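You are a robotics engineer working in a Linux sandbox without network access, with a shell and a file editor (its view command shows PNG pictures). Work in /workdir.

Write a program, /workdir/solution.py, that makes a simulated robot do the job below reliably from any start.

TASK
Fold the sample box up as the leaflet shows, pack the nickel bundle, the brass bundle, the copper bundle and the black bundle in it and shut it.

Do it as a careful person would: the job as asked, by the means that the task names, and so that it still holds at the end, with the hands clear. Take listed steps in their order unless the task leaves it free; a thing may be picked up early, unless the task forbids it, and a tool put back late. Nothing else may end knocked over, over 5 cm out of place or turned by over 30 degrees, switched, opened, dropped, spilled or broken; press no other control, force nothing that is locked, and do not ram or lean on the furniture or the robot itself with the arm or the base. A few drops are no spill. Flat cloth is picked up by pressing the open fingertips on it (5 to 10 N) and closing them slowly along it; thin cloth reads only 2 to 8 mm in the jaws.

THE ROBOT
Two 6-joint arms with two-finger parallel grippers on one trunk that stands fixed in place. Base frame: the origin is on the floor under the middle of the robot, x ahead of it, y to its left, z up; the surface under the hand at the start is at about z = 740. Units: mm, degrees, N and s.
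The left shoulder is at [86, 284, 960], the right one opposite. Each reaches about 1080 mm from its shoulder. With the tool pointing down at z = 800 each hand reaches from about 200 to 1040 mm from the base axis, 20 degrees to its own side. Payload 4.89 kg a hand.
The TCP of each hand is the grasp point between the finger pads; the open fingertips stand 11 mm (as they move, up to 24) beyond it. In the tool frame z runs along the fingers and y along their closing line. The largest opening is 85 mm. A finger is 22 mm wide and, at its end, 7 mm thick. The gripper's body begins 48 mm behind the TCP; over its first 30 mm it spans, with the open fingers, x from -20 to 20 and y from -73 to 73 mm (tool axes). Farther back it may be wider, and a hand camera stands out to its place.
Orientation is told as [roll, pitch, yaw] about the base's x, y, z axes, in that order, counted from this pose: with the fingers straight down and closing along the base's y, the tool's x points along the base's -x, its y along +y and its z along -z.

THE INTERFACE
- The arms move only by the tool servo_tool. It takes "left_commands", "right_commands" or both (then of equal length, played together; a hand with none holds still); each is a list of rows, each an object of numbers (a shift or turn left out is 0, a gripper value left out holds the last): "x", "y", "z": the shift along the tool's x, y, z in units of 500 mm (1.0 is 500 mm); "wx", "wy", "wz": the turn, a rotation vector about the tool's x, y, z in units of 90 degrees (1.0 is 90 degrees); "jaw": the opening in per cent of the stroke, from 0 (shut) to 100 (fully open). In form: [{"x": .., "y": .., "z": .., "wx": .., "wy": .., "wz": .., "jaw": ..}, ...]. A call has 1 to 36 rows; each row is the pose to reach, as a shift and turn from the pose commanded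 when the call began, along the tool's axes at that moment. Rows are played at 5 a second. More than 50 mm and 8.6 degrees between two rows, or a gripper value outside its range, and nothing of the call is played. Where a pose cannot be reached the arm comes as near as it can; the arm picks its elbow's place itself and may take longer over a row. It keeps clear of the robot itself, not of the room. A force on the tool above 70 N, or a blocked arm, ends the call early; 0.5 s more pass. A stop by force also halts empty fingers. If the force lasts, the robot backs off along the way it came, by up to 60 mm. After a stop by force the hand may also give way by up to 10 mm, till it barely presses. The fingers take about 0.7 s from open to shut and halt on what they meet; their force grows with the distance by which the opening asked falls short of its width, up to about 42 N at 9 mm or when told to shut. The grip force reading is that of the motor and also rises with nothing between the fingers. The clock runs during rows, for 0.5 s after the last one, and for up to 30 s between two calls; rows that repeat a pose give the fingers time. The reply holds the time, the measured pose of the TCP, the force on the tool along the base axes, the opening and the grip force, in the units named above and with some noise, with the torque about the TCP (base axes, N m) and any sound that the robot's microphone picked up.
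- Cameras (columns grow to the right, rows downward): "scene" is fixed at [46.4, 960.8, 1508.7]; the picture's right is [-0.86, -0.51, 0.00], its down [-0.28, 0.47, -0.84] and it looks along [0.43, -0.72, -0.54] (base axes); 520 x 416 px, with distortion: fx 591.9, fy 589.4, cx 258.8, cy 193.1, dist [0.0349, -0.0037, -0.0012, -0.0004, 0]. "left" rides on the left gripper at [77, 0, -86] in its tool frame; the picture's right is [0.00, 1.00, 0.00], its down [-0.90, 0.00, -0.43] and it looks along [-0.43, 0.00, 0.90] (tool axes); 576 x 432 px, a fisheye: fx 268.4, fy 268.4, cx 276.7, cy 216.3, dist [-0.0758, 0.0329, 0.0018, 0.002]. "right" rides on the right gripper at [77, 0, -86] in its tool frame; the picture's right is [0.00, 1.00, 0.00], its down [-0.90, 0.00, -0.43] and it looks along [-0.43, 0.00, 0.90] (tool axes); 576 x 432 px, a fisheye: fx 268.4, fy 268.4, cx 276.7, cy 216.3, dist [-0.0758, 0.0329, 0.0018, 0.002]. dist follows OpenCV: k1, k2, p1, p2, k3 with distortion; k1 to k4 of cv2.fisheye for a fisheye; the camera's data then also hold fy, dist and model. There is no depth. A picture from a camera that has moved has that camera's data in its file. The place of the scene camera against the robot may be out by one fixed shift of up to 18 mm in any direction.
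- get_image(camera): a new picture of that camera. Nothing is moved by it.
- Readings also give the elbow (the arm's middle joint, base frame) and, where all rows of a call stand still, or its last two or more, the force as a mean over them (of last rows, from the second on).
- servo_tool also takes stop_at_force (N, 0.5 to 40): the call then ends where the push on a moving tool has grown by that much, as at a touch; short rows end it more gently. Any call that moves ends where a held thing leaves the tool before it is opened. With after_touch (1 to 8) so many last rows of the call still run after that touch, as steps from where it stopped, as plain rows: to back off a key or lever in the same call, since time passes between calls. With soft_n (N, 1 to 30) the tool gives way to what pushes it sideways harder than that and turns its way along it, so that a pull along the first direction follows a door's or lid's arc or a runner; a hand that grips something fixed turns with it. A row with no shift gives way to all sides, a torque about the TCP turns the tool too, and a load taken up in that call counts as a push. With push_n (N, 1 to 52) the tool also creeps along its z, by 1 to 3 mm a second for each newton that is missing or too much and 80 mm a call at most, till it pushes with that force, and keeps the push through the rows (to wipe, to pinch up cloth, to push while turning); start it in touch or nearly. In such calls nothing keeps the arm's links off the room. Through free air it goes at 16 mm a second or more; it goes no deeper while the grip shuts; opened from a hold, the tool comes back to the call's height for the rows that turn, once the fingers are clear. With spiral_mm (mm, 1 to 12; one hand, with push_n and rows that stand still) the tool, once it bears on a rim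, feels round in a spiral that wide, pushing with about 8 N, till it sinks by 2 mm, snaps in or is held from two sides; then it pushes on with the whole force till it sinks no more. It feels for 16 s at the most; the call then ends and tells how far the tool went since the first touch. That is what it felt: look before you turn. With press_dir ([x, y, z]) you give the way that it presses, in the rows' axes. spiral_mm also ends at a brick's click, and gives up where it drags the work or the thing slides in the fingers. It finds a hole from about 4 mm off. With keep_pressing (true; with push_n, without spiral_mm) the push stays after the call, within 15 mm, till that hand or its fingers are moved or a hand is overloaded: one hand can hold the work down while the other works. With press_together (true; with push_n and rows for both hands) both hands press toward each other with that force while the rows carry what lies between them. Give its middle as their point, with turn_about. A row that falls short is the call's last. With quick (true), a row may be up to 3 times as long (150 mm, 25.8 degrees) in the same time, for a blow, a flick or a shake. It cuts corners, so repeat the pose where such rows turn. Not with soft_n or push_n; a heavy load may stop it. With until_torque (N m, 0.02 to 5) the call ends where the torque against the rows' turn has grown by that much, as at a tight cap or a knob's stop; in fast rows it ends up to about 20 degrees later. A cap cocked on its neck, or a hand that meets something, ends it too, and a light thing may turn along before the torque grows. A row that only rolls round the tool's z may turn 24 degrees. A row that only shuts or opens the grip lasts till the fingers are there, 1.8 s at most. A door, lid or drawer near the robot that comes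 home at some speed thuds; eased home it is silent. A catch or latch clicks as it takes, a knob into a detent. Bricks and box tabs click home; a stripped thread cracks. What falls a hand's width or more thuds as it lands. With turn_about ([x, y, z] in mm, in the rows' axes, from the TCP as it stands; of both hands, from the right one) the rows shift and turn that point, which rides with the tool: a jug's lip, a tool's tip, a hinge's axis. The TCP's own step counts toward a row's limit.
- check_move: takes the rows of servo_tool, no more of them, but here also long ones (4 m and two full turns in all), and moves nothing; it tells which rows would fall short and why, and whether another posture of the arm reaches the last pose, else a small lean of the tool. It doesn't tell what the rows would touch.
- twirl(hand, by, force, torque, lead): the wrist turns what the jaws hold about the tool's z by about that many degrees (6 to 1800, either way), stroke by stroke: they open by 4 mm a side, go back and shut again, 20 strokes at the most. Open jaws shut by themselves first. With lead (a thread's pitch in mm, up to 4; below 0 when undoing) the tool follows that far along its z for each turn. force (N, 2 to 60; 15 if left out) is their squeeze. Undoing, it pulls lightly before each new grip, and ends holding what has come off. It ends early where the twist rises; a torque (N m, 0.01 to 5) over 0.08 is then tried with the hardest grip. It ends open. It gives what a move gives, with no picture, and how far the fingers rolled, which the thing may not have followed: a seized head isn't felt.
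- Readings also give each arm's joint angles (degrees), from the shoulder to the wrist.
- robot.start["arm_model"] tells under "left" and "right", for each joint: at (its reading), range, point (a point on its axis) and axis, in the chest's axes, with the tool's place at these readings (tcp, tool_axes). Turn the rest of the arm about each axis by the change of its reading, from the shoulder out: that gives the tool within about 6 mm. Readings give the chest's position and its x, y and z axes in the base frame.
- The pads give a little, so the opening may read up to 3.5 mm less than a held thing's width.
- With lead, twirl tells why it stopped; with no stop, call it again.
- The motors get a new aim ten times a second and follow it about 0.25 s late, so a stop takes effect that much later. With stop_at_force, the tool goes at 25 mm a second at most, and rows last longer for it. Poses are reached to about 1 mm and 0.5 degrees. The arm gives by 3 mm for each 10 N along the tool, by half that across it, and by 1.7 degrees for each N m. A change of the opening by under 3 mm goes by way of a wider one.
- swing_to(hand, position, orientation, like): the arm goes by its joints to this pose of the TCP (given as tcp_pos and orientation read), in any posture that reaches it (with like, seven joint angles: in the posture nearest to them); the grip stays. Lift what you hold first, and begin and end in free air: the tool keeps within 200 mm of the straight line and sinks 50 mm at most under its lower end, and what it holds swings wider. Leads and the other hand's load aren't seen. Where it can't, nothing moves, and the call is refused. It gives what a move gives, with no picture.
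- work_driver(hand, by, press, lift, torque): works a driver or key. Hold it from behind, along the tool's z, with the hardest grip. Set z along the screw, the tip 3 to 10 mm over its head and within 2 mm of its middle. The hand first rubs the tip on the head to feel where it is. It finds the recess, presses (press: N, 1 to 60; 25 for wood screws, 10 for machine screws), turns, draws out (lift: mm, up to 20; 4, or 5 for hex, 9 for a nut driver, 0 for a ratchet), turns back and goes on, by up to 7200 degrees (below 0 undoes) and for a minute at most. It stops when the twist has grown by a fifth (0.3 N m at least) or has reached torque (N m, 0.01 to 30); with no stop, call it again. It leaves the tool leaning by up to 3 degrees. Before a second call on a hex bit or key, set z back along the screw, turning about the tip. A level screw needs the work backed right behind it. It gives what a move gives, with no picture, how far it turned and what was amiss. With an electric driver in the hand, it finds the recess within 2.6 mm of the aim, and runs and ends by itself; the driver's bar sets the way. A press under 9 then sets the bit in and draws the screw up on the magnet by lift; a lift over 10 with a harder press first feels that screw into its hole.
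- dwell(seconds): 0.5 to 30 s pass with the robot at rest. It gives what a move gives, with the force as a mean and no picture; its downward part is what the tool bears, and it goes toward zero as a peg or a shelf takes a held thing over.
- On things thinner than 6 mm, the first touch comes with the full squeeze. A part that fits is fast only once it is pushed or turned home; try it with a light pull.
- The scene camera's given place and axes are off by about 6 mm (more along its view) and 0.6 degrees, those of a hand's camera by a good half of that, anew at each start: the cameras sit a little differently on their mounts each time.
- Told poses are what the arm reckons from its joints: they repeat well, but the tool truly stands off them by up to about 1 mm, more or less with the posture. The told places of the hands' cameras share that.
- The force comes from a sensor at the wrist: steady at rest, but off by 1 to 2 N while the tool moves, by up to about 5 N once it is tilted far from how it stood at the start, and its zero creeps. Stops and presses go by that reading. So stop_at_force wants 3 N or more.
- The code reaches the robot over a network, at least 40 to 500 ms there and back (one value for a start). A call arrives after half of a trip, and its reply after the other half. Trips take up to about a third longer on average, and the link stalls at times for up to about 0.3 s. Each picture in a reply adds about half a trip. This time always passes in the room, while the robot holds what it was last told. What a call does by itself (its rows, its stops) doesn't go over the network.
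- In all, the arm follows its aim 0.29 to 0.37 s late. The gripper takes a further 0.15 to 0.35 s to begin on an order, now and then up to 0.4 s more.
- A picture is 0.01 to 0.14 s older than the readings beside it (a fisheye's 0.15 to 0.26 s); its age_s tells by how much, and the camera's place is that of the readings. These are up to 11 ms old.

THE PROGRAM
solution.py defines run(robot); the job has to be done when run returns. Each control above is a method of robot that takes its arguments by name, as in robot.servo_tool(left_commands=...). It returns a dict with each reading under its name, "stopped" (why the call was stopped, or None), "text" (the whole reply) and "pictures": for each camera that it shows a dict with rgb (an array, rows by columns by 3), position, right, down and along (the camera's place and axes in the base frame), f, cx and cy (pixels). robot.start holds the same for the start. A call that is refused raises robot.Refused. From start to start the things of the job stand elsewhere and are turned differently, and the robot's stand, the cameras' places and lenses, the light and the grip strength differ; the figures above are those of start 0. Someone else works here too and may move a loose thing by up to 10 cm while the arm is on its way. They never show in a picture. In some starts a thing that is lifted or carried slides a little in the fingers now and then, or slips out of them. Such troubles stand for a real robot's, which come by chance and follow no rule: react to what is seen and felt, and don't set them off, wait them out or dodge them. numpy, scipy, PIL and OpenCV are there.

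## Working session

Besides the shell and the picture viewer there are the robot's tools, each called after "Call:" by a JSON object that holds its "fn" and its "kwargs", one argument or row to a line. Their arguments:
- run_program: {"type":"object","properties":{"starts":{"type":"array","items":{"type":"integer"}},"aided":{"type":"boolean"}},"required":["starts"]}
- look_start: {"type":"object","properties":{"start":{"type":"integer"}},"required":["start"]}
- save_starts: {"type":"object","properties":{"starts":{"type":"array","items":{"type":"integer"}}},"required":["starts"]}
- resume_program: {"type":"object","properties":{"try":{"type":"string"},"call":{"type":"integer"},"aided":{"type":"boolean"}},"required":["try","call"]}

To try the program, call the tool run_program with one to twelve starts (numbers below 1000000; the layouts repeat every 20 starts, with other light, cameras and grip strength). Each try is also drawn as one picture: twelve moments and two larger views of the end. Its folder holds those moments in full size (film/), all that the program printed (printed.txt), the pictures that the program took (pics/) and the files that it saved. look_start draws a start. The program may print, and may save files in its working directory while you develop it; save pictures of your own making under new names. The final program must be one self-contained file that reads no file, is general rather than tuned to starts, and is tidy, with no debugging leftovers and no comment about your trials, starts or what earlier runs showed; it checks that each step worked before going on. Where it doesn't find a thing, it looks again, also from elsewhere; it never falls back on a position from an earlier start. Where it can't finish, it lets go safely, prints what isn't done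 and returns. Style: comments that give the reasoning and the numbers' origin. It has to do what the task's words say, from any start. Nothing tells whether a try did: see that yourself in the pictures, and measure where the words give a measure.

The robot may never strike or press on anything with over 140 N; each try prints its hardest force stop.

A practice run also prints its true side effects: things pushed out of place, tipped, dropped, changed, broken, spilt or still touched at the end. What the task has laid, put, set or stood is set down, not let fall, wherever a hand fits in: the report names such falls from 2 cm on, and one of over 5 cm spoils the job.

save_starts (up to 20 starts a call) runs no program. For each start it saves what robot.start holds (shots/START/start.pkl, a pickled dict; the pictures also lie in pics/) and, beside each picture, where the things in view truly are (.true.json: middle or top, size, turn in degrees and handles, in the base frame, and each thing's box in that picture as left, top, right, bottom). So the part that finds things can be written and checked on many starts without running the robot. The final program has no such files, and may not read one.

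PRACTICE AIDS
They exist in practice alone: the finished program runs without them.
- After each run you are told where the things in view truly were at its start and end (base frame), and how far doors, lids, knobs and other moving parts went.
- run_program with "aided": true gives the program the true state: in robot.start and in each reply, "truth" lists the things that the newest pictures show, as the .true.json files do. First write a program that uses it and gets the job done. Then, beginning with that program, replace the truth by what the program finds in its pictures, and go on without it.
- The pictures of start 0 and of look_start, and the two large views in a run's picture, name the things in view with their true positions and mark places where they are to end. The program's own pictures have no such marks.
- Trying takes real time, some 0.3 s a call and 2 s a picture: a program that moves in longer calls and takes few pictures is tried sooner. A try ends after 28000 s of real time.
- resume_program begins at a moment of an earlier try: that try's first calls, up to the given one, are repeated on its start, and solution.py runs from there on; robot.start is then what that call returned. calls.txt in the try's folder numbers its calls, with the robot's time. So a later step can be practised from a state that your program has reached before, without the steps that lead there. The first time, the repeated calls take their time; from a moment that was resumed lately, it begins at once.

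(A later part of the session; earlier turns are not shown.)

```bash
cd /workdir && cat src/c_rig.py src/d_plan.py src/x_reach.py src/z_dev.py
```

```text
# ---------------------------------------------------------------------------------------------------
# Moving. A pose is (TCP, tool axes as columns, opening in mm or None to leave the fingers as they are).
# ---------------------------------------------------------------------------------------------------
STROKE = 85.0
STIFFNESS = 2.8                 # N for each mm by which an arm is held off its aim
LEVEL = np.diag([-1.0, 1.0, -1.0])  # the tool's axes at orientation [0, 0, 0]


def tool(fingers, camera):
    """Tool axes from the way the fingers point and the side that the camera is on."""
    z = unit(fingers)
    x = unit(np.asarray(camera, float) - z * (z @ np.asarray(camera, float)))
    return np.column_stack([x, np.cross(z, x), z])


def tip_pose(tip, axes, opening=0.0):
    """The pose that puts the middle between the fingertips here.

    The fingers swing on 57.5 mm links, so the tips stand 23.5 mm beyond the TCP shut and 11 mm open.
    """
    reach = SHUT - 57.2 + np.sqrt(57.5 ** 2 - (opening / 2 - 5.5) ** 2)
    return np.asarray(tip, float) - axes[:, 2] * reach, axes, opening


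def camera_pose(eye, camera, tilt):
    """The pose that puts the camera here, on that side of the hand, with the fingers tilted toward it."""
    axes = tool(-UP + np.tan(np.radians(tilt)) * unit(camera), camera)
    return np.asarray(eye, float) - axes @ LENS, axes, 0.0


def shifted(pose, by):
    return (pose[0] + by, *pose[1:])


def line(start, end, step):
    """Rows from one pose to the next, `step` mm and at most 8 degrees apart."""
    twist = Rotation.from_matrix(start[1].T @ end[1]).as_rotvec()
    count = int(max(np.linalg.norm(end[0] - start[0]) / step, np.degrees(np.linalg.norm(twist)) / 8)) + 1
    return [(start[0] + (end[0] - start[0]) * t, start[1] @ Rotation.from_rotvec(twist * t).as_matrix(), end[2])
            for t in np.arange(1, count + 1) / count]


def from_shoulder(hand, point):
    """A point as (ahead, inward) from the upright axis that the arm stands on, at x = 60, y = +-420."""
    return np.stack([point[..., 0] - 60, 420 - SIDE[hand] * point[..., 1]], -1)


def last_joint(hand, pose):
    """How far the last joint is turned at a pose. The wrist lies 242 mm behind the TCP, 134 mm inward of the arm's plane."""
    position, axes = pose[:2]
    ahead, inward = from_shoulder(hand, position - 242 * axes[:, 2])
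    pan = np.degrees(np.arctan2(inward, ahead) - np.arcsin(134 / max(np.hypot(ahead, inward), 200)))
    zero = np.cross([*spoke(90 - SIDE[hand] * pan), 0], axes[:, 2])  # where the tool's x points at a reading of 0
    return np.degrees(np.arctan2(zero @ axes[:, 1], zero @ axes[:, 0]))


def within_roll(hand, pose):
    """Roll the tool just enough to keep the last joint 15 degrees short of its ends, at +-175."""
    angle = last_joint(hand, pose)
    return pose[0], pose[1] @ turn(UP, angle - np.clip(angle, -160, 160)), pose[2]


def tilt_and_heading(hand, pose):
    """Split the tool's axes into a tilt and a heading that the last joint reaches without wrapping round."""
    fingers = pose[1][:, 2]
    tilt = np.cross(-UP, fingers) / np.sinc(np.arccos(min(1.0, -fingers[2])) / np.pi)
    level = Rotation.from_rotvec(-tilt).as_matrix() @ pose[1] @ LEVEL
    joint = last_joint(hand, pose)
    return tilt, joint + wrap(np.degrees(np.arctan2(level[1, 0], level[0, 0])) - joint)


class Rig:
    """The robot, driven by poses in the base frame."""

    def __init__(self, robot):
        self.robot, self.reading, self.clicks = robot, robot.start, 0
        self.aim = {hand: self.pose(hand) for hand in SIDE}
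        self.corrections = {hand: np.zeros(6) for hand in SIDE}

    def call(self, control, **arguments):
        try:
            self.reading = getattr(self.robot, control)(**arguments)
        except self.robot.Refused as refusal:
            raise Hitch(f"a move was refused ({refusal})") from refusal
        self.clicks += sum(text.count("click") for text in self.reading["text"].split("\n") if text.startswith("heard"))

    def pose(self, hand):
        axes = Rotation.from_euler("xyz", self.reading[hand + "_orientation"], degrees=True).as_matrix() @ LEVEL
        return np.array(self.reading[hand + "_tcp_pos"], float), axes, None

    def tip(self, hand):
        position, axes, _ = self.pose(hand)
        return position - tip_pose((0, 0, 0), axes, self.opening(hand))[0]

    def force(self, hand):
        return np.array(self.reading[hand + "_contact_force"], float)

    def opening(self, hand):
        return float(np.clip(self.reading[hand + "_opening"], 0, STROKE))

    def row(self, hand, pose):
        position, axes, _ = self.aim[hand]
        shift = axes.T @ (pose[0] - position) / 500
        twist = Rotation.from_matrix(axes.T @ pose[1]).as_rotvec() / (np.pi / 2)
        row = dict(zip(("x", "y", "z", "wx", "wy", "wz"), map(float, (*shift, *twist))))
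        if pose[2] is not None:
            row["jaw"] = float(np.clip(pose[2] / STROKE * 100, 0, 100))
        return row

    def play(self, paths, carrying=False, **options):
        """Play rows for one hand or both. Returns True if they ended at a touch that was asked for."""
        while True:
            count = max(map(len, paths.values()))
            if count == 0:
                return False
            paths = {hand: path + path[-1:] * (count - len(path)) for hand, path in paths.items()}
            self.call("servo_tool", **options, **{hand + "_commands": [self.row(hand, pose) for pose in path[:36]]
                                                  for hand, path in paths.items()})
            why = self.reading["stopped"]
            for hand, path in paths.items():
                self.aim[hand] = self.pose(hand) if why else (*path[:36][-1][:2], None)
            if "out of reach" in self.reading["text"]:
                for hand in paths:
                    if np.linalg.norm(self.pose(hand)[0] - self.aim[hand][0]) > 8:
                        raise Hitch(f"the {hand} hand cannot reach where it has to go")
            if not why:
                paths = {hand: path[36:] for hand, path in paths.items()}
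            elif "left the tool" in why and not carrying:
                # Open fingers that stop pressing on card are taken for a lost load: go on from that row.
                row = min(int(re.search(r"row (\d+)", why).group(1)), count) - 1
                paths = {hand: line(self.aim[hand], path[row], 10) + path[row + 1:] for hand, path in paths.items()}
            elif "as much as was asked" in why:
                return True
            else:
                raise Hitch(why)

    def move(self, hand, *poses, step=25, **options):
        rows, last = [], self.aim[hand]
        for pose in poses:
            rows += line(last, pose, step)
            last = pose
        return self.play({hand: rows}, **options)

    def grip(self, hand, opening):
        self.play({hand: [(*self.aim[hand][:2], opening)]})

    def wait(self, seconds):
        self.call("dwell", seconds=seconds)

    def route(self, hand, goal, height, detour):
        """Rows through free air: up till the tips are `height` over the table, across, and down to the goal.

        The way across bulges by `detour` toward the arm's own side, to pass the other hand.
        """
        def raised(pose):
            return shifted(pose, UP * max(0.0, TABLE + height - (pose[0] + SHUT * pose[1][:, 2])[2]))

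        start, end = raised(self.aim[hand]), raised(goal)
        (tilt, heading), (end_tilt, end_heading) = tilt_and_heading(hand, start), tilt_and_heading(hand, end)
        degrees = np.hypot(end_heading - heading, np.degrees(np.linalg.norm(end_tilt - tilt)))
        count = int(max((np.linalg.norm(end[0] - start[0]) + 2 * detour) / 44, degrees / 7.8)) + 1
        stops = [start] + [
            (start[0] + (end[0] - start[0]) * t + [0, SIDE[hand] * detour * np.sin(np.pi * t), 0],
             Rotation.from_rotvec(tilt + (end_tilt - tilt) * t).as_matrix()
             @ turn(UP, heading + (end_heading - heading) * t) @ LEVEL, goal[2])
            for t in np.arange(1, count + 1) / count] + [goal]
        rows, last = [], self.aim[hand]
        for pose in stops:
            if not rows or pose is not goal or np.any(goal[0] != end[0]):
                rows += line(last, pose, 48)
            last = pose
        return rows

    def travel(self, goals, height=110, detour=0, **options):
        """Take hands through free air to their goals."""
        self.play({hand: self.route(hand, goal, height, detour) for hand, goal in goals.items()}, **options)
        for hand in goals:
            # A touch or a press leaves the arm's own aim slightly off ours; in free air the reading tells it.
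            if np.linalg.norm(self.pose(hand)[0] - self.aim[hand][0]) > 1.3:
                self.aim[hand] = self.pose(hand)

    def look(self, hand):
        picture = self.robot.get_image(camera=hand)["pictures"][hand]
        return View(picture, hand, {h: self.pose(h) for h in SIDE}, self.opening(hand), self.corrections[hand])


# ---------------------------------------------------------------------------------------------------
# Choosing where the blank should lie
# ---------------------------------------------------------------------------------------------------
def patch(x_from, x_to, y_from, y_to):
    """The rim of a rectangle, as points about 8 mm apart."""
    return rim([(x_from, y_from), (x_to, y_from), (x_to, y_to), (x_from, y_to)])


def rim(outline):
    outline = np.asarray(outline, float)
    return np.vstack([np.linspace(a, b, int(np.linalg.norm(b - a) / 8) + 2)
                      for a, b in zip(outline, np.roll(outline, -1, 0))])


# What the two halves of the folding need, in the box's frame: the patches of table that card or a finger
# covers (a finger takes 29 mm beyond the edge that it lifts), and where each arm's wrist has to go.
TRAY_NEEDS = {"room": np.vstack([patch(-149, -76, -14, 44), patch(-125, 120, -128, 128), patch(-72, 72, -163, -69),
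                                 patch(-14, 14, -189, -160)]),
              "front": [(0, -170), (115, -105), (38, -230), (38, -296)], "rear": [(145, 30), (115, 105), (0, 162)]}
LID_NEEDS = {"room": np.vstack([patch(-137, -72, 168, 214), patch(-122, 108, 100, 225), patch(-60, 60, 240, 276),
                                patch(-14, 14, 276, 305), patch(-100, 80, -72, 100)]),
             "front": [(0, -130)], "rear": [(126, 200), (83, 245), (60, 264), (0, 295), (-30, 350), (-30, 410)]}


def spare_reach(box, hand, wrists):
    """A wrist meets the trunk nearer than x = 180, and its own arm's base within 280 mm of that arm's axis."""
    wrists = box.point(np.c_[wrists, np.zeros(len(wrists))])
    return min(wrists[:, 0].min() - 180, np.linalg.norm(from_shoulder(hand, wrists), axis=1).min() - 280)


def spare_room(box, bundles, room):
    """The least gap between these points of the table and a bundle."""
    spots = box.point(np.c_[room, np.zeros(len(room))])[:, :2]
    return min((gap_to_bundle(spots, place).min() for place in bundles.values()), default=99)


def choose_place(box, bundles, needs, hands):
    """The nearest place at which no bundle is in the fingers' way and both arms reach all that they must."""
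    def cost(move):
        there, halfway = box.changed(box.place + move), box.changed(box.place + move / 2)
        reach = min(spare_reach(there, hand, needs[role]) for role, hand in hands.items())
        return (np.hypot(*move[:2]) / 20 + abs(move[2]) / 14 + 1.5 * np.any(move) + max(0, 18 - reach) ** 2 / 16
                + max(0, 18 - spare_room(there, bundles, needs["room"])) ** 2 / 16
                + max(0, min(4, now) - spare_room(halfway, bundles, needs["room"])) ** 2 / 12)

    # The blank may already overhang the table's near edge, so it comes 24 mm nearer at the most.
    now = spare_room(box, bundles, needs["room"])
    moves = np.stack(np.meshgrid(np.arange(-24, 49, 12), np.arange(-84, 85, 14), np.arange(-32, 33, 4)), -1)
    return box.place + min(moves.reshape(-1, 3), key=cost)
def extra(job):
    rig=job.rig
    if abs(job.box.place[0]-410)>40 or job.rear!='right': return
    h='right'; rig.travel({h:tip_pose((450,-200,950),LEVEL)},200)
    for name,ax,z in(('vert',LEVEL,745),('lean40',tool((0,.84,-1),(-1,0,0)),760),('lean55',tool((0,1.43,-1),(-1,0,0)),800),('lean35c',tool((0,.7,-1),(0,-1,0)),800)):
        for y in(-50,-120,-190,-260,-330):
            xs=list(range(400,179,-20))
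            rig.call('check_move',right_commands=[rig.row(h,tip_pose((x,y,z),ax)) for x in xs]); t=rig.reading['text']
            m=re.search(r'row (\d+): ([^;]*)',t); log('reach',name,y,(xs[int(m.group(1))-1],m.group(2)) if m else 'ok')
# ======================= dev overlay =======================
import pickle, time, traceback, sys
np.set_printoptions(precision=1,suppress=True,linewidth=200)
_LOG=open("log.txt","w"); _T0=time.time()
def log(*a): _LOG.write(" ".join(map(str,a))+"\n"); _LOG.flush()
class Spy:
    def __init__(s,robot): s.r=robot; s.start=robot.start; s.Refused=robot.Refused; s.n=0; s.T={}; s.last={}; s.job=None; s.new={}; s.take(robot.start); s.t=0; s.meta={}
    def take(s,r):
        s.new={t['name']:t for t in r.get('truth',[]) or []}; s.T.update(s.new)
    def bends(s,T=None):
        o={}; T=s.T if T is None else T
        if not s.job or not s.job.box: return o
        for n in PANELS:
            k=n.replace('wing','lid wing').replace('flap','lid flap').replace('near','right' if s.job.box.handed>0 else 'left').replace('far','left' if s.job.box.handed>0 else 'right')
            if 'sample box '+k in T: o[n]=T['sample box '+k]['now']
        return o
    def place(s):
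        b=s.T.get('sample box')
        if b is None: return None
        return np.array([*b['centre'][:2],b['yaw']+90.])
    def err(s):
        p=s.place(); b=s.job.box
        if p is None or b is None: return ''
        d=b.vector(np.eye(3))@np.r_[b.place[:2]-p[:2],0]; return 'err(%.1f,%.1f,%.1f)'%(d[0],d[1],wrap(b.place[2]-p[2]))
    def state(s):
        cur={''.join(w[0] for w in k.split()).upper() if ' ' in k else k:round(v) for k,v in s.bends(s.new).items()}
        if 'FW' in cur and 0: pass
        cur={}
        for k,v in s.bends(s.new).items(): cur[SH[k]]=round(v)
        b=s.new.get('sample box')
        if b: cur['box']='%d,%d,y%.0f'%(*b['centre'][:2],b['yaw'])+(',t%.0f'%b['tilt'] if b['tilt']>1 else '')
        for n in BUNDLES:
            t=s.new.get(n+' bundle')
            if t and (n not in s.last or np.linalg.norm(np.subtract(t['centre'],s.last[n+'_']))>2):
                cur[n]='%d,%d,%d'%tuple(t['centre']); s.last[n+'_']=t['centre']
        o=' '.join('%s=%s'%(k,v) for k,v in cur.items() if s.last.get(k,0)!=v); s.last.update(cur); return o
    def __getattr__(s,name):
        def f(**k):
            s.n+=1
            r=getattr(s.r,name)(**k); s.take(r)
            fr=[x for x in traceback.extract_stack()[:-1] if x.name not in('call','play','move','travel','grip','wait','look','<listcomp>','<dictcomp>')][-1]
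            s.t=r.get('time_s',s.t); o='#%d %.0fs %s:%d %s'%(s.n,s.t,fr.name,fr.lineno,{'servo_tool':'','get_image':'LOOK'}.get(name,name))
            b=s.job.box
            for h in SIDE:
                if h+'_commands' in k and name=='servo_tool' and b is not None:
                    s.job.rig.reading=r; F=np.array(r[h+'_contact_force'])@b.axes().T
                    o+=' %s(%.1f,%.1f,%.1f) F(%.0f,%.0f,%.0f)'%('F' if h==s.job.front else 'R',*b.local(s.job.rig.tip(h)),*F)+(' j%.1f'%r[h+'_opening'] if r[h+'_opening']>.5 else '')
            if name=='get_image':
                s.meta[s.n]=dict(hand=k['camera'],poses={h:s.job.rig.pose(h) for h in SIDE},box=b and (b.place.copy(),b.handed,dict(b.bend)),corr=copy.deepcopy(s.job.rig.corrections),place=s.place(),bend=s.bends(),opening=s.job.rig.opening(k['camera']),where=[x.name for x in traceback.extract_stack()[-5:-2]],T={n:s.T.get(n+' bundle') for n in BUNDLES})
                pickle.dump(s.meta,open('meta.pkl','wb'))
            extra=[l for l in r.get('text','').split('\n') if l.startswith('heard') or 'short' in l]; extra=[e[:150] for e in extra]
            log(o,'|',s.state(),('STOP '+str(r['stopped'])[:110]) if r.get('stopped') else '',*extra)
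            return r
        return f
SH={'near side':'NS','far side':'FS','near front ear':'NFE','far front ear':'FFE','near back ear':'NBE','far back ear':'FBE','front wall':'FRW','wall top':'WT','inner wall':'IW','back wall':'BW','lid':'LID','near wing':'NW','far wing':'FW','flap':'FLAP'}
_fit,_mb,_fb,_cp=fit_box,measure_bend,find_bundles,choose_place
def fit_box(*a,**k):
    b,q=_fit(*a,**k); old=SPY.job.box; SPY.job.box=b; log('  fit %.2f'%q,b.place,SPY.err(),*a[2:]); SPY.job.box=old; return b,q
def measure_bend(v,b,n,an):
    r=_mb(v,b,n,an); log('  bend',n,r,'true',SPY.bends().get(n)); return r
def find_bundles(*a,**k):
    r=_fb(*a,**k); o=''
    for n,p in r.items():
        t=SPY.T.get(n+' bundle'); o+=' %s %s'%(n,p if not t else 'err'+str(np.r_[p[:2]-t['centre'][:2],wrap(2*(p[2]-t['yaw']-90))/2]))
    log('  bundles',o); return r
_bt=bundles_in_tray
def bundles_in_tray(v,b):
    r=_bt(v,b); log('  tray',*['%d,%d,%d'%(*b.local([*p[:2],TABLE])[:2],wrap(2*(p[2]-b.place[2]))/2) for p in r]); return r
def choose_place(b,*a):
    r=_cp(b,*a); log('  move',r-b.place); return r
_att=Job.attempt
def _attempt(self,step,*a):
    def f(*a):
        try: return step(*a)
        except Hitch as e: log('!! HITCH',e); raise
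    return _att(self,f,*a)
Job.attempt=_attempt
_run=run
def run(robot):
    global SPY
    SPY=Spy(robot); job=SPY.job=Job(SPY); steps=job.steps(); first=0; hist={}
    if RESUME:
        hist=pickle.load(open(RESUME[0],'rb')); first=RESUME[1]; SPY.n,d,rd,bx=hist[first]
        job.__dict__.update(d); job.rig.__dict__.update(rd)
        if bx: job.box=Box(bx[0]); job.box.handed=bx[1]; job.box.bend=bx[2]
        hist={k:v for k,v in hist.items() if k<=first}
    for i,(what,*step) in enumerate(steps):
        if i<first: continue
        b=job.box
        hist[i]=copy.deepcopy((SPY.n,{k:v for k,v in job.__dict__.items() if k not in('rig','box')},{k:v for k,v in job.rig.__dict__.items() if k not in('robot','reading')},b and (b.place,b.handed,b.bend))); pickle.dump(hist,open('state.pkl','wb'))
        log('== step %d call %d %s  [%.0fs/%.0f]'%(i,SPY.n,what,SPY.t,time.time()-_T0))
        if i>=UNTIL: break
        try: job.attempt(*step)
        except Exception as e:
            log('!! FAILED',what,repr(e),traceback.format_exc()[-600:] if not isinstance(e,Hitch) else ''); break
    else:
        log('== DONE [%.0fs/%.0f]'%(SPY.t,time.time()-_T0))
    log('== end',{SH[k]:round(v) for k,v in SPY.bends().items()},[(n[:2],job.box.local(SPY.T[n+' bundle']['centre'])) for n in BUNDLES if n+' bundle' in SPY.T and job.box])
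    if 'extra' in globals(): extra(job)
```

```bash
cd /workdir && sed -n 1,360p src/e_job.py
```

```text
# ---------------------------------------------------------------------------------------------------
# The job
# ---------------------------------------------------------------------------------------------------
SPRING_BACK = 0.585  # a crease held bent for some seconds comes to rest at this share of that bend
LATCHED = {"front wall": 89, "wall top": 80, "inner wall": 100, "near side": 89, "far side": 89}
# Each bundle's row in the tray, as the X at which it comes down and the X to which it is then slid. The rows leave
# the wings their way down. Brass is slid up to nickel, so that black and both fingers fit in the gap that is left.
ROWS = {"nickel": (-43, -43), "brass": (-4, -17), "copper": (45, 45), "black": (14, 14)}


class Job:
    def __init__(self, robot):
        self.rig = Rig(robot)
        self.box = self.front = self.rear = None
        self.dazzled = set()        # hands whose camera is too overexposed to show the card
        self.flanks = list(FLANKS)  # in the order in which the sides are folded
        self.needs = None           # what the folding in hand asks of the box's place
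        self.pinned = None          # (hand, Y) while a hand holds the blank down
        self.bundles = {}           # where those lie that are still to be packed
        self.lifted, self.packed = set(), []

    def steps(self):
        """The leaflet's steps with the packing before the last, as (what it does, method, arguments)."""
        return [("find the blank and the bundles", self.survey),
                ("fold one side up", self.fold_side, 0),
                ("slide the blank to where there is room", self.make_room, TRAY_NEEDS),
                ("fold the other side up", self.fold_side, 1),
                ("turn the back ears in", self.fold_ears, "back"),
                ("turn the front ears in", self.fold_ears, "front"),
                ("stand the sides upright", self.straighten_sides),
                ("crease the inner wall", self.crease_inner_wall),
                ("raise the front wall", self.raise_front_wall),
                ("roll the front wall over and latch it", self.latch_front_wall),
                ("slide the box to where there is room", self.make_room, LID_NEEDS),
                ("fold the near wing in", self.fold_wing, "near"),
                ("fold the far wing in", self.fold_wing, "far"),
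                ("crease the flap", self.crease_flap),
                ("raise the back wall", self.raise_back_wall),
                *((f"pack the {name} bundle", self.pack, name) for name in BUNDLES),
                ("shut the lid", self.shut_lid),
                ("take the hands away", self.park, *SIDE)]

    def attempt(self, step, *arguments):
        """Do a step. After a hitch: let go, see where everything is by now, and begin the step again."""
        for tries in range(1, 5):
            try:
                if tries > 1 and self.box:
                    self.take_stock()
                    if self.needs:
                        self.make_room(self.needs)
                return step(*arguments)
            except Hitch:
                self.withdraw()
                if tries == 4:
                    raise

    # ----- poses in the box's frame

    def finger(self, tip, fingers=(0, 0, -1), camera=(1, 0, 0), opening=0.0):
        return tip_pose(self.box.point(tip), tool(self.box.vector(fingers), self.box.vector(camera)), opening)

    def straddle(self, first, second, x=0.0):
        """Open fingers whose tips' inner edges are at two (Y, Z) points, the first nearer the front."""
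        first, second = np.asarray(first, float), np.asarray(second, float)
        across = second - first
        return self.finger((x, *(first + second) / 2), (0, across[1], -across[0]), opening=np.linalg.norm(across))

    def outward(self, hand):
        return 1 if hand == self.rear else -1

    def other(self, hand):
        return self.front if hand == self.rear else self.rear

    def headroom(self):
        """The height at which fingertips pass safely over the box as it is now."""
        return max(110, max(face[:, 2].max() for face in self.box.faces()) - TABLE + 40)

    def park(self, *hands):
        self.rig.travel({hand: (np.array([380, SIDE[hand] * 520, TABLE + 290]), LEVEL, 0.0) for hand in hands}, 210)

    # ----- looking

    def overview(self, x):
        """Both cameras 510 mm over the table, where each sees all of it."""
        self.rig.travel({hand: camera_pose((x, SIDE[hand] * 200, TABLE + 510), (-1, 0, 0), 0) for hand in SIDE}, 250)
        return [self.rig.look(hand) for hand in SIDE]

    def survey(self):
        """Find the flat blank, and use it to calibrate the hand cameras, whose mounts are some 4 mm out."""
        rig = self.rig
        for x in (400, 460, 340):
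            views = self.overview(x)
            box, share = max((fit_box([view], Box(search_box(view, Box((420, 0, 90)), 280, range(0, 360, 4))), np.zeros(6))
                              for view in views), key=lambda fit: fit[1])
            if share > 0.6:
                break
        else:
            raise Hitch("the blank is not to be seen")
        self.rear, self.front = ("left", "right") if box.handed < 0 else ("right", "left")
        self.park(self.front)
        fits = {}
        for hand in (self.rear, self.front):
            # Seen with the camera on three sides of the hand, an error of the mount and of the blank part ways.
            own = [view for view in views if view.hand == hand]
            for heading in (75, 0, -75):
                camera = np.array([*spoke(180 + SIDE[hand] * heading), 0])
                rig.travel({hand: camera_pose(box.point((0, 55, 300)) - 70 * camera, camera, 20)})
                own.append(rig.look(hand))
            fits[hand] = fit_box(own, box, rig.corrections[hand])
            if hand == self.rear:
                self.park(hand)
        self.dazzled = {hand for hand, (_, share) in fits.items() if share < 0.7}
        if len(self.dazzled) == 2:
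            raise Hitch("the views of the blank do not agree")
        self.box = fits[self.rear if self.front in self.dazzled else self.front][0]
        self.bundles = self.loose_bundles(views)

    def loose_bundles(self, views, middle=(520, 0), radius=400):
        found = find_bundles([view for view in views if view.hand not in self.dazzled], np.array(middle), radius)
        return {name: place for name, place in found.items() if name not in self.packed and not self.box.holds(place)}

    def take_stock(self, x=400):
        """Look over the whole table again: somebody may have moved the box or a bundle."""
        views = self.overview(x)
        self.locate(min(views, key=lambda view: (view.hand in self.dazzled, abs(view.eye[1] - self.box.place[1]))))
        self.bundles.update(self.loose_bundles(views))
        self.park(*SIDE)

    def locate(self, view):
        """Update the box's place from a view, searching round if somebody has moved it. Returns whether found.

        In its right place 80 % or more of the box's edges match, in a wrong one seldom more than 40 %.
        """
        box, share = fit_box([view], self.box)
        if share < 0.7:
            place = search_box(view, self.box, 130, self.box.place[2] + np.arange(-44, 45, 4))
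            place = search_box(view, self.box.changed(place), 20, place[2] + np.arange(-6, 7, 2))
            box, share = max((box, share), fit_box([view], self.box.changed(place)), key=lambda fit: fit[1])
        if share > 0.5:
            self.box = box
        return share > 0.5

    def watcher(self, hand):
        """The hand that does this one's looking: itself or, if its camera is dazzled, the other one."""
        if hand not in self.dazzled:
            return hand
        self.park(hand)
        self.unpin()
        return self.other(hand)

    def inspect(self, hand, y):
        """Look down on the box from over a place on its length, and update where it is."""
        watcher = self.watcher(hand)
        for x, further, z in ((-40, 0, 270), (10, 40, 330)):
            eye = self.box.point((x, y + further * self.outward(watcher), z))
            self.rig.travel({watcher: camera_pose(eye, self.box.vector((1, 0, 0)), 15)}, self.headroom())
            view = self.rig.look(watcher)
            if self.locate(view):
                if watcher != hand:
                    self.stand_back(watcher)
                return view
        raise Hitch("the box is not to be seen")

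    def glance(self, hand):
        """A look from where the hand is, just before it touches the box. Returns how far that has been moved."""
        place = self.box.place
        if hand not in self.dazzled:
            self.locate(self.rig.look(hand))
        return np.linalg.norm((self.box.place - place)[:2])

    def measure(self, view, name, low=0, high=112):
        self.box.bend[name] = measure_bend(view, self.box, name, np.arange(low, high + 1, 2))
        return self.box.bend[name]

    # ----- holding the blank down

    def pin(self, hand, y, lean):
        """Press a leaning finger on the blank, then have the other hand look at how it lies.

        The lean keeps the gripper out of the other hand's way. 36 N holds against a 15 N push on an edge.
        """
        rig, other, out = self.rig, self.other(hand), self.outward(hand)

        def at(z):
            return self.finger((0, y, z), (0, -out * lean, -1), (0, out, 0))

        if self.pinned == (hand, y):
            return other
        self.unpin()
        self.stand_back(other)
        rig.travel({hand: at(110)}, self.headroom())
        if self.glance(hand) > 10:
            raise Hitch("the box was moved while the hand was on its way")
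        rig.move(hand, at(60))
        if rig.move(hand, at(11), stop_at_force=6):
            raise Hitch("the holding finger met something on its way down")
        self.pinned, place, pose = (hand, y), self.box.place, at(7)
        rig.move(hand, pose)
        rig.play({hand: [pose] * 6}, push_n=36, keep_pressing=True, press_dir=[float(v) for v in pose[1].T @ -UP])
        rig.aim[hand] = rig.pose(hand)
        if other not in self.dazzled:
            self.inspect(other, y - 105 * out)
        if np.linalg.norm((self.box.place - place)[:2]) > 10:
            raise Hitch("the box was moved before it was held")
        return other

    def unpin(self):
        if self.pinned:
            hand, self.pinned = self.pinned[0], None
            self.rig.move(hand, shifted(self.rig.aim[hand], 20 * UP), step=10)
            self.rig.aim[hand] = self.rig.pose(hand)
            self.rig.move(hand, shifted(self.rig.aim[hand], 100 * UP), step=40)

    def stand_back(self, hand):
        """Get a free hand out of the way, to its own end of the box."""
        out = self.outward(hand)
        if out * self.box.local(self.rig.tip(hand))[1] < 230:
            tip = self.box.point((0, 280 * out, 220))
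            tip[0] = max(tip[0], 400)
            self.rig.travel({hand: tip_pose(tip, LEVEL)}, self.headroom())

    def withdraw(self):
        """Let go of everything and lift both hands clear, the one that holds the blank down last."""
        holder = self.pinned and self.pinned[0]
        for hand in sorted(SIDE, key=lambda h: h == holder):
            with contextlib.suppress(Hitch):
                if hand == holder:
                    self.unpin()
                self.rig.aim[hand] = pose = self.rig.pose(hand)
                if self.rig.opening(hand) > 1.5:
                    self.rig.grip(hand, min(STROKE, self.rig.opening(hand) + 20))
                self.rig.move(hand, shifted(pose, UP * max(0, TABLE + 200 - self.rig.tip(hand)[2])), step=15)

    # ----- folding a panel that lies flat

    def lift_edge(self, hand, edge, out, radius, push, angle):
        """Lift a flat panel's edge by friction, as nothing gets under card that lies on the table.

        The side of the shut fingertips is pressed against the edge and swung up about the crease; a fresh
        crease takes some 7 N at the edge. Returns how far out from its expected place the edge was met.
        """
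        rig = self.rig
        camera = out if out[1] else (1, 0, 0)

        def at(beyond, z):
            return self.finger(edge + out * (beyond + 11) + UP * z, camera=camera)

        def beyond(position):
            return (self.box.local(position) - edge) @ out - 11

        rig.travel({hand: at(7, 110)}, detour=60 if out[0] else 0)
        rig.move(hand, at(7, 28))
        idle, z = rig.force(hand), 0.9  # the tips just miss the table and cover 2 mm of the card's edge
        rig.play({hand: [at(7, h) for h in (23, 18, 13, 8, 5, 3.5, 2.2, z)]}, stop_at_force=5)
        if rig.tip(hand)[2] > TABLE + 2.5:
            raise Hitch("something lies where the finger has to go down")
        depth = -0.7 * push / STIFFNESS
        rig.move(hand, at(depth, z), step=3)
        for _ in range(6):
            felt = (rig.force(hand) - idle) @ self.box.vector(out)
            if felt > push - 1 or depth < -14:
                break
            depth -= (push + 0.5 - felt) / STIFFNESS
            rig.move(hand, at(depth, z), step=2)
        met = beyond(rig.pose(hand)[0])
        if felt > 2 * push:
            rig.move(hand, at(9, z + 2))
            raise Hitch("the card's edge is not where it was seen")
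        if felt < push / 2:
            rig.move(hand, at(7, 20))
            return 0.0  # an earlier try has already lifted it
        swing = radius + depth - met  # a smaller circle than the edge's keeps the push on
        rig.play({hand: [at(met - radius + swing * c, z + swing * s) for c, s in spoke(np.arange(5, angle + 1, 5)).T]})
        return met

    def fold(self, hand, name, along, length, peak, hold, aside=0, lean=0.0, push=14):
        """Bend a panel up to `peak` and hold it there, so that it takes a set.

        Card sticks to the pads, so the fingertip moves along the arc of the place that it touches.
        `aside` and `lean` take the finger toward its own side, away from the holding hand.
        """
        _, hinge, out, _ = PANELS[name]
        out = np.array([*out, 0.0])
        hinge, camera = np.array([hinge[0], hinge[1] + along, 0.0]), out if out[1] else (1, 0, 0)
        met = self.lift_edge(hand, hinge + out * length, out, length, push, 55)

        def at(reach, z, share=1):
            tip = hinge + out * (reach + 11 + met) + [0, aside * share, z]
            return self.finger(tip, (0, -lean * np.clip(1 - reach / length, 0, 1), -1), camera)

        def on_face(angle, gap=CARD / 2):
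            reach, z = (length - 12) * spoke(angle) + gap * spoke(angle - 90)
            return at(reach, z + CARD / 2)

        rows = line(self.rig.aim[hand], at(length + 9, 0.8 * length, 0), 10)
        # Let go, the panel stands at about 28 degrees: high enough to be pushed over from outside.
        rows += line(rows[-1], at(length + 5, 5), 10)
        rows += [at(length * c + CARD / 2, max(4, length * s - 11)) for c, s in spoke(np.arange(15, 91, 7.5)).T]
        if peak > 90:
            rows += [on_face(angle) for angle in np.linspace(97, peak, int((peak - 90) / 8) + 1)]
        self.rig.play({hand: rows})
        self.rig.wait(hold)
        rows = [on_face(angle, 4) for angle in np.linspace(peak, 80, int((peak - 80) / 18) + 2)]
        clear = at(length * max(0.3, spoke(peak * SPRING_BACK)[0]) + 6, length - 12)
        rows += line(rows[-1], clear, 15)
        self.rig.play({hand: line(self.rig.aim[hand], rows[0], 15)[:-1] + rows + line(clear, shifted(clear, 80 * UP), 25)})
        self.box.bend[name] = peak * SPRING_BACK

    def crease(self, hand, name, rest, look_from, **how):
        """Fold a panel so that it stays at `rest`, and look whether it does."""
        self.fold(hand, name, peak=rest / SPRING_BACK + 4, **how)  # the arm gives by about 4 degrees
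        if self.measure(self.inspect(hand, look_from), name) < rest - 14:
            raise Hitch(f"the {name} does not stay folded")

    # ----- the tray

    def fold_side(self, which):
        """The near side comes first, as no bundle lies there, unless it is too near the robot to be reached."""
        if which == 0:
            self.flanks = list(FLANKS)[::1 if spare_reach(self.box, self.rear, [(139, 30)]) > 0 else -1]
        hand = self.pin(self.front, -25, 0.65)
        self.crease(hand, f"{self.flanks[which]} side", 78, 80, along=0, length=43.5, hold=5, aside=30)

    def make_room(self, needs):
        """Slide the box, by the side that was folded first, to where the bundles and the trunk are out of the way."""
        self.needs, hand, rig = needs, self.rear, self.rig
        goal = choose_place(self.box, self.bundles, needs, {"front": self.front, "rear": self.rear})
        if np.all(goal == self.box.place):
            return
        self.unpin()
        self.stand_back(self.front)
        x = FLANKS[self.flanks[0]] * (76.5 + 24 * spoke(self.box.bend[f"{self.flanks[0]} side"])[0])

        def at(z, opening):
            return self.finger((x, 0, z), camera=(0, 1, 0), opening=opening)

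        rig.travel({hand: at(110, 36)})
        rig.move(hand, at(55, 36))
        if rig.move(hand, at(20, 36), stop_at_force=5):
            raise Hitch("the fingers met the side instead of passing it")
        rig.grip(hand, 0)
        if rig.opening(hand) < 0.8:
            raise Hitch("the fingers missed the side")
        start, rows = self.box.place, []
        for place in np.linspace(start, goal, int(np.linalg.norm(goal - start) / 3) + 2):
            self.box = self.box.changed(place)
            rows.append(at(20, 0))
        rig.play({hand: rows})
        rig.grip(hand, 30)
        rig.move(hand, at(110, 30))
        self.inspect(hand, 60)
        if np.linalg.norm(self.box.place - goal) > 10:
            raise Hitch("the box did not slide as far as it had to")

    def fold_ears(self, end):
        """Swing both ears of one end round by 155 degrees, from which they spring back to square."""
        way = 1 if end == "back" else -1
        hand = self.pin(self.front, -25, 0.65) if end == "back" else self.pin(self.rear, 25, 0.6)
        for flank, sign in FLANKS.items():
            def at(angle, gap=0, z=None):
```

```bash
cd /workdir && sed -n 360,700p src/e_job.py
```

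```text
            def at(angle, gap=0, z=None):
                # The finger bears on the ear 38 mm from its crease. It thickens upward, so it starts with its
                # flat side on the near ear, and leans outward on the far one, where the arm has room for that.
                normal = spoke(angle)
                spot = [79.5, 66] + 38 * spoke(angle + 90) + normal * (CARD / 2 + gap)
                if flank == "near" and angle < 90:
                    x, y = spot + 11 * normal
                    return self.finger((x, way * y, z or 20), camera=(normal[0], way * normal[1], 0))
                x, y = spot + [np.clip(28 * normal[0], -7, 7), 11]
                lean = max(0, normal[0])
                return self.finger((sign * x, way * y, z or 20 - 10 * lean), (-sign * 0.36 * lean, 0, -1), (0, way, 0))

            if self.box.bend[f"{flank} {end} ear"] < 45:
                self.rig.travel({hand: at(0, 18, 110)}, detour=40)
                self.rig.move(hand, at(0, 18), at(0, 4), *(at(angle) for angle in range(0, 161, 8)))
                self.rig.wait(3)
                self.rig.move(hand, *(at(angle, 3) for angle in range(160, 69, -15)), at(70, 3, 100))
                self.box.bend.update({f"{flank} {end} ear": 88, f"{flank} side": 68})
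        view = self.inspect(hand, 80 * way)
        for flank in FLANKS:
            self.measure(view, f"{flank} side", 40)
        for name in (f"{flank} {end} ear" for flank in FLANKS):
            # Turned in, an ear hides in front of other card; all that shows is whether it still sticks out.
            self.box.bend[name] = measure_bend(view, self.box, name, [10, 88, 88])
        if min(self.box.bend[f"{flank} {end} ear"] for flank in FLANKS) < 45:
            raise Hitch(f"a {end} ear still sticks out")

    def straighten_sides(self):
        """Bending the ears has opened the sides to 68 degrees, which lifts the ears too high for the front wall."""
        hand = self.pin(self.rear, 25, 0.6)
        for flank, sign in FLANKS.items():
            def at(x, z):
                return self.finger((sign * (x + 7), -30, z), camera=(0, -1, 0))

            self.rig.travel({hand: at(108, 110)}, detour=40)
            self.rig.move(hand, at(108, 29), at(92, 29))
            # The finger thickens upward, so with its tip here the side stands at 91 degrees, on its ears.
            self.rig.move(hand, at(79, 29), step=5)
            self.rig.wait(1)
            self.rig.move(hand, at(100, 29), at(100, 110), step=20)
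        view = self.inspect(hand, -80)
        if min(self.measure(view, f"{flank} side", 40) for flank in FLANKS) < 72:
            raise Hitch("the sides still lean out")

    def crease_inner_wall(self):
        """Hook the inner wall over while the front wall still lies on the table to bear the push.

        Once the front wall stands, a push on the inner wall would only bend the front wall's crease.
        """
        hand = self.pin(self.rear, 25, 0.6)

        def at(y, z):
            return self.finger((0, y - 11, z), camera=(0, -1, 0))

        self.lift_edge(hand, np.array([0, -160, 0]), np.array([0, -1, 0]), 46, 13, 45)
        # A few mm inside the edge's arc all the way, which keeps the front wall pressed flat.
        arc = ((-138, 33), (-128, 35), (-118, 36), (-108, 35), (-98, 30), (-91, 23), (-87, 15))
        self.rig.move(hand, *(at(y, z) for y, z in arc), step=4)
        self.rig.wait(4)
        self.rig.move(hand, at(-100, 35), at(-135, 45), at(-135, 110), step=12)
        self.box.bend.update({"wall top": 8, "inner wall": 85})
        if self.measure(self.inspect(hand, -80), "inner wall") < 65:
            raise Hitch("the inner wall does not stay folded")

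    def raise_front_wall(self):
        hand = self.pin(self.rear, 25, 0.6)
        self.fold(hand, "front wall", 0, 51.5, 90, 4, push=12)
        if self.measure(self.inspect(hand, -80), "front wall", 0, 70) < 35:
            raise Hitch("the front wall does not stay up")

    def latch_front_wall(self):
        """Squeeze the inner wall down over the ears, then press on the wall's top till the tabs click home."""
        rig, hand, presser = self.rig, self.pin(self.rear, 25, 0.6), self.rear

        def ready(y, z):
            return self.straddle((y, z), (y, z) + 65 * spoke(40), 38)

        # One fingertip backs the front wall, the other follows the inner wall 30 mm from its crease. Listed are
        # how far that wall has dipped below level, where its crease then is, and the backing tip's height.
        squeeze = [self.straddle((-70.5, backing), (y, z) + 30 * spoke(-dip) + CARD / 2 * spoke(90 - dip), 38)
                   for dip, y, z, backing in ((5, -68, 51.4, 22), (20, -67.5, 51, 21), (35, -67, 50.5, 20), (50, -66, 50, 19),
                                              (65, -65, 50, 19), (78, -63.5, 49, 19), (90, -62, 48, 18))]
        rig.travel({hand: ready(-150, 85)})
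        rig.move(hand, ready(-94, 18), step=15)
        rig.move(hand, ready(-80, 21), ready(-70, 22), step=4)
        for pose in squeeze:
            rig.move(hand, pose, step=5)
        rig.grip(hand, 0)
        # Front wall, ear and inner wall make three layers between the fingers.
        if not (6 < rig.opening(hand) < 14 and self.press_tabs_home(hand, presser)):
            rig.move(hand, *squeeze[::-1], ready(-70, 22), ready(-94, 18), step=5)  # back the way it came, or it hooks
            rig.move(hand, ready(-150, 85), step=15)
            raise Hitch("the tabs did not click into their slots")
        rig.grip(hand, 25)
        rig.move(hand, shifted(rig.aim[hand], 90 * UP), step=20)
        self.stand_back(hand)
        self.box.bend.update(LATCHED)
        if self.measure(self.inspect(presser, 30), "front wall", 30, 92) < 72:
            raise Hitch("the front wall has come undone")
        self.box.bend.update(LATCHED)

    def press_tabs_home(self, pincher, presser):
        """Press the pinched inner wall down its last 3 mm. Returns whether the tabs clicked.

        Bending the 7 mm strip on top takes some 35 N. The pinch holds the tabs over their slots but also
        brakes the wall, so it pulls downward and is slackened step by step, which sweeps the tabs across the slots.
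        """
        def on_top(z):
            return within_roll(presser, self.finger((-45, -65, z), (0.3, -0.3, -1), (-1, 0, 0)))

        rig, clicks, pinch = self.rig, self.rig.clicks, self.rig.aim[pincher]
        self.unpin()
        rig.travel({presser: on_top(100)})
        rig.move(presser, on_top(60))
        rig.move(presser, on_top(44), step=3, stop_at_force=5)
        touch = rig.aim[presser]
        for depth in (17, 19, 21):
            rig.move(presser, shifted(touch, -depth * UP), step=2)
            for opening in (4.4, 7.6, 11):
                if rig.clicks == clicks:
                    rig.play({pincher: [(pinch[0] - 5 * UP, pinch[1], opening)] * 4})
            if rig.clicks > clicks:
                break
            rig.move(presser, touch, step=4)
            rig.move(pincher, (*pinch[:2], 0))
        rig.move(presser, touch, step=4)
        rig.move(presser, shifted(touch, 30 * UP), shifted(touch, self.box.vector((0, 100, 70))), step=15)
        return rig.clicks > clicks

    # ----- the lid

    def fold_wing(self, flank):
        """A wing has to stand a little past square to enter the tray."""
        hand = self.pin(self.front, 155, 0.5)
        self.crease(hand, f"{flank} wing", 95, 230, along=182, length=35.5, hold=5, aside=18, lean=0.25, push=15)

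    def crease_flap(self):
        """The flap is only started: its spring against the front wall is what keeps the lid shut."""
        hand = self.pin(self.front, 155, 0.5)
        self.crease(hand, "flap", 56, 230, along=0, length=36, hold=0.5, push=15)

    def on_lid(self, wall, lid, distance, gap=0):
        """(Y, Z) of a point on the lid's outside, that far from its crease, at these two bends."""
        return ([69, CARD / 2] + 43 * spoke(wall) + distance * spoke(wall + lid)
                + (CARD / 2 + gap) * spoke(wall + lid - 90))

    def raise_back_wall(self):
        """Swing the lid up by a wing till a finger fits under it, then push it upright."""
        rig, hand, self.needs = self.rig, self.pin(self.front, -10, 0.5), None
        if self.box.bend["back wall"] < 20:
            rise = spoke(self.box.bend["far wing"])
            up_wing = np.array([-rise[0], 0, rise[1]])
            fingers, spot = -unit(up_wing + [0, 1, 0]), [-72, 188 - 69, 0] + 20 * up_wing

            def on_wing(angle, opening, back=0):
                swing = turn((1, 0, 0), angle)
                tip = [0, 69, CARD / 2] + swing @ (spot - back * fingers)
                return (*self.finger(tip, swing @ fingers, swing @ [0, 1, 0])[:2], opening)

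            rig.travel({hand: on_wing(0, 25, 110)}, 100)
            rig.move(hand, on_wing(0, 25), step=15)
            rig.grip(hand, 0)
            if rig.opening(hand) < 0.8:
                raise Hitch("the fingers missed the wing")
            rig.play({hand: [on_wing(angle, 0) for angle in range(3, 61, 3)]})
            rig.wait(2)
            rig.play({hand: [on_wing(angle, 0) for angle in range(55, 29, -5)]})
            rig.grip(hand, 25)
            rig.move(hand, on_wing(30, 25, 60), shifted(on_wing(30, 0, 60), self.box.vector((0, 120, 20))), step=20)
            self.box.bend["back wall"] = 26

        def under(wall, lid, distance):
            # The finger leans back by 35 degrees, so that only its tip's edge touches the lid.
            return self.finger((-30, *self.on_lid(wall, lid, distance) + 11 * spoke(-35)), (0, *-spoke(55)), (0, *spoke(-35)))

        rig.travel({hand: under(22, 0, 190)}, 0)
        rig.move(hand, under(22, 0, 115))
        rig.move(hand, under(40, 0, 112), under(60, 0, 105), under(80, 0, 100), under(90, 3, 100), under(90, 25, 100), step=10)
        rig.wait(4)
        rig.move(hand, under(80, 10, 100), under(45, 5, 100), shifted(under(45, 5, 100), self.box.vector((0, 70, 0))), step=15)
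        self.park(hand)
        self.unpin()
        self.box.bend.update({"back wall": 46, "lid": 10})
        if self.measure(self.inspect(self.front, -20), "back wall", 0, 70) < 34:
            raise Hitch("the back wall does not stay up")

    # ----- packing

    def over(self, hand, place, z, opening=38):
        """Fingers across a bundle. The camera goes on the robot's side of the hand, away from the leaflet."""
        along = np.array([*spoke(place[2]), 0])
        camera = along * np.sign(along @ [-1, 0.35 * SIDE[hand], 0] or 1)
        return (*tip_pose((*place[:2], TABLE + z), tool(-UP, camera), BUNDLE[1])[:2], opening)

    def find(self, name):
        """Hover over a bundle and return where it lies just now."""
        hand = self.watcher(self.front)
        for search in range(4):
            if name not in self.bundles:
                self.take_stock((400, 470, 340, 540)[search])
            if name in self.bundles:
                place = self.bundles.pop(name)
                self.rig.travel({hand: self.over(hand, place, 130)}, self.headroom())
                seen = self.loose_bundles([self.rig.look(hand)], place, 130).get(name)
                if seen is not None:
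                    self.bundles[name] = seen
                    if np.linalg.norm((seen - place)[:2]) < 25:
                        return seen
        raise Hitch(f"the {name} bundle is not to be seen")

    def newcomer(self):
        """The place of a bundle in the tray that is none of those already packed, or None."""
        places = bundles_in_tray(self.inspect(self.front, -10), self.box)
        rows = [self.box.point((ROWS[name][1], 0, 0))[:2] for name in self.packed]
        apart = np.reshape([np.sum((place[:2] - row) ** 2) for place in places for row in rows], (len(places), len(rows)))
        known = linear_sum_assignment(apart)[0]
        return next((place for number, place in enumerate(places) if number not in known), None)

    def in_row(self, name, place, askew=90):
        off = self.box.local([*place[:2], TABLE])[:2] - (ROWS[name][1], 2)
        return np.all(abs(off) < (13, 17)) and abs(wrap(2 * (place[2] - self.box.place[2]))) <= 2 * askew

    def pack(self, name):
        """Lay a bundle in its row. One that has slipped from the fingers is looked for in the tray first."""
        place = self.newcomer() if name in self.lifted else None
        if place is None or not self.in_row(name, place, askew=15):
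            self.carry_in(name, self.find(name) if place is None else place)
            place = self.newcomer()
            if place is None or not self.in_row(name, place):
                raise Hitch(f"the {name} bundle does not lie in its row")
        self.bundles.pop(name, None)
        self.packed.append(name)

    def carry_in(self, name, place):
        rig, hand = self.rig, self.front
        floor, opening = (CARD, 27) if self.box.holds(place) else (0, 38)
        if floor or hand in self.dazzled:
            self.park(self.rear)
            rig.travel({hand: self.over(hand, place, 130, opening)}, self.headroom())
        rig.move(hand, self.over(hand, place, 55 if floor else 32, opening))
        if rig.move(hand, self.over(hand, place, floor + 7.5, opening), stop_at_force=6):
            raise Hitch(f"a finger came down on something at the {name} bundle")
        rig.grip(hand, 0)
        if not 12 < rig.opening(hand) < 21:
            raise Hitch(f"the {name} bundle is not between the fingers")
        self.lifted.add(name)
        way = [self.over(hand, place, z, 0) for z in (floor + 20, 75)]
        x, y, z = self.box.local(way[-1][0])
        if y > 20 and not floor:  # round the raised lid, with room for the gripper's 73 mm beside its 72
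            way += [(self.box.point((np.copysign(max(abs(x), 175), x), to, z)), way[-1][1], 0) for to in (y, -10)]
        try:
            rig.move(hand, *way, carrying=True)
            self.lay_in_row(name)
        except Hitch:
            if rig.opening(hand) > 12:  # still held: put it back rather than let it fall
                rig.travel({hand: way[-1]}, 75, carrying=True)
                rig.move(hand, *way[::-1], carrying=True)
                rig.move(hand, self.over(hand, place, floor + 5, 0), step=5, stop_at_force=4)
            raise

    def lay_in_row(self, name):
        """Lower the held bundle till it is felt to lie on the tray's floor, and let go."""
        rig, hand, (entry, row) = self.rig, self.front, ROWS[name]

        def at(x, z, opening=0):
            return (*self.finger((x, 3, z), camera=(0, -1, 0), opening=BUNDLE[1])[:2], opening)

        def lower(x, z):
            rig.move(hand, at(x, z), step=5, stop_at_force=4, carrying=True)
            if rig.tip(hand)[2] > TABLE + 25:  # it is 10.5 on the floor, 28.5 on another bundle
                raise Hitch(f"the {name} bundle does not go down into its row")

        rig.travel({hand: at(entry, 100)}, 75, carrying=True)
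        self.glance(hand)
        rig.move(hand, at(entry, 100), at(entry, 64), carrying=True)
        if entry != row:
            lower(entry, 13.5)
            rig.move(hand, *(shifted(rig.aim[hand], self.box.vector((to - entry, 0, 1))) for to in (row - 2, row)),
                     step=5, carrying=True)
        lower(row, 7)
        if rig.opening(hand) < 12:
            raise Hitch(f"the {name} bundle has slipped out of the fingers")
        rig.grip(hand, 21.5)
        rig.move(hand, at(row, 130, 21.5), step=20)

    def shut_lid(self):
        """Bring the lid down with one hand while a finger of the other guides the flap in behind the front wall."""
        rig, hand, guide = self.rig, self.rear, self.front
        self.inspect(guide, -10)

        def span(wall, lid, distance, slope=None, gap=0):
            # One fingertip is on the lid; the other, 75 mm off, trails behind it and ends against the back wall.
            first = self.on_lid(wall, lid, distance, gap)
            if slope:
                return self.straddle(first, first + 75 * spoke(-slope), -30)
            return self.straddle(first, (71, first[1] - np.sqrt(75 ** 2 - (71 - first[0]) ** 2)), -30)

        def on_flap(y, z):
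            return self.finger((0, y - 10.8, z - 3.8), (0, 0.18, -1), (0, -1, 0))

        ready = span(42, 8, 95, 55, gap=25)
        rig.travel({guide: on_flap(-125, 70), hand: shifted(ready, self.box.vector((0, 30, 30)))}, 150)
        rig.move(hand, ready, span(46, 10, 95, 55), span(70, 12, 95, 55), span(88, 20, 95, 52), span(89, 40, 90, 45), step=10)
        rig.move(hand, span(89, 55, 70, 42), span(89, 65, 62), span(89, 72, 62), step=6)
        # The guide takes the flap by its very edge and pushes it 5 mm past the inner wall's face, at Y = -60.
        rig.move(guide, on_flap(-90, 60), step=8)
        rows = {guide: [], hand: []}
        for y, z, lid in ((-86, 59.5, 72), (-82, 59, 72), (-79, 57.5, 71.5), (-76, 56, 71), (-72.5, 54, 70.5),
                          (-69, 52.5, 70), (-65.5, 51.5, 69.5), (-62, 50.5, 69), (-59, 50.5, 69), (-55.5, 50.5, 69)):
            rows[guide].append(on_flap(y, z))
            rows[hand].append(span(89, lid, 62))
        rig.play(rows)
        rig.move(hand, span(89, 73, 62), span(89, 80, 62), step=1.5)
        rig.move(guide, on_flap(-80, 53), on_flap(-120, 100), step=8)
        rig.move(hand, span(89, 90, 62), span(89, 97, 62), step=2)  # past square, as the arm gives
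        rig.wait(8)
        rig.move(hand, shifted(rig.aim[hand], 20 * UP), step=4)
        rig.move(hand, shifted(rig.aim[hand], 120 * UP))
        self.stand_back(guide)
        self.box.bend.update({"back wall": 88, "lid": 92, "flap": 88})
        # Seen from behind, a lid that has risen by 5 degrees or more shows beyond the front wall.
        if self.measure(self.inspect(hand, 190), "lid", 30, 92) < 82:
            raise Hitch("the lid does not stay shut")


def run(robot):
    job = Job(robot)
    steps = job.steps()
    for index, (what, *step) in enumerate(steps):
        try:
            job.attempt(*step)
        except Hitch as hitch:
            print(f"Could not {what}: {hitch}. Not done:", "; ".join(later[0] for later in steps[index:]))
            return
```

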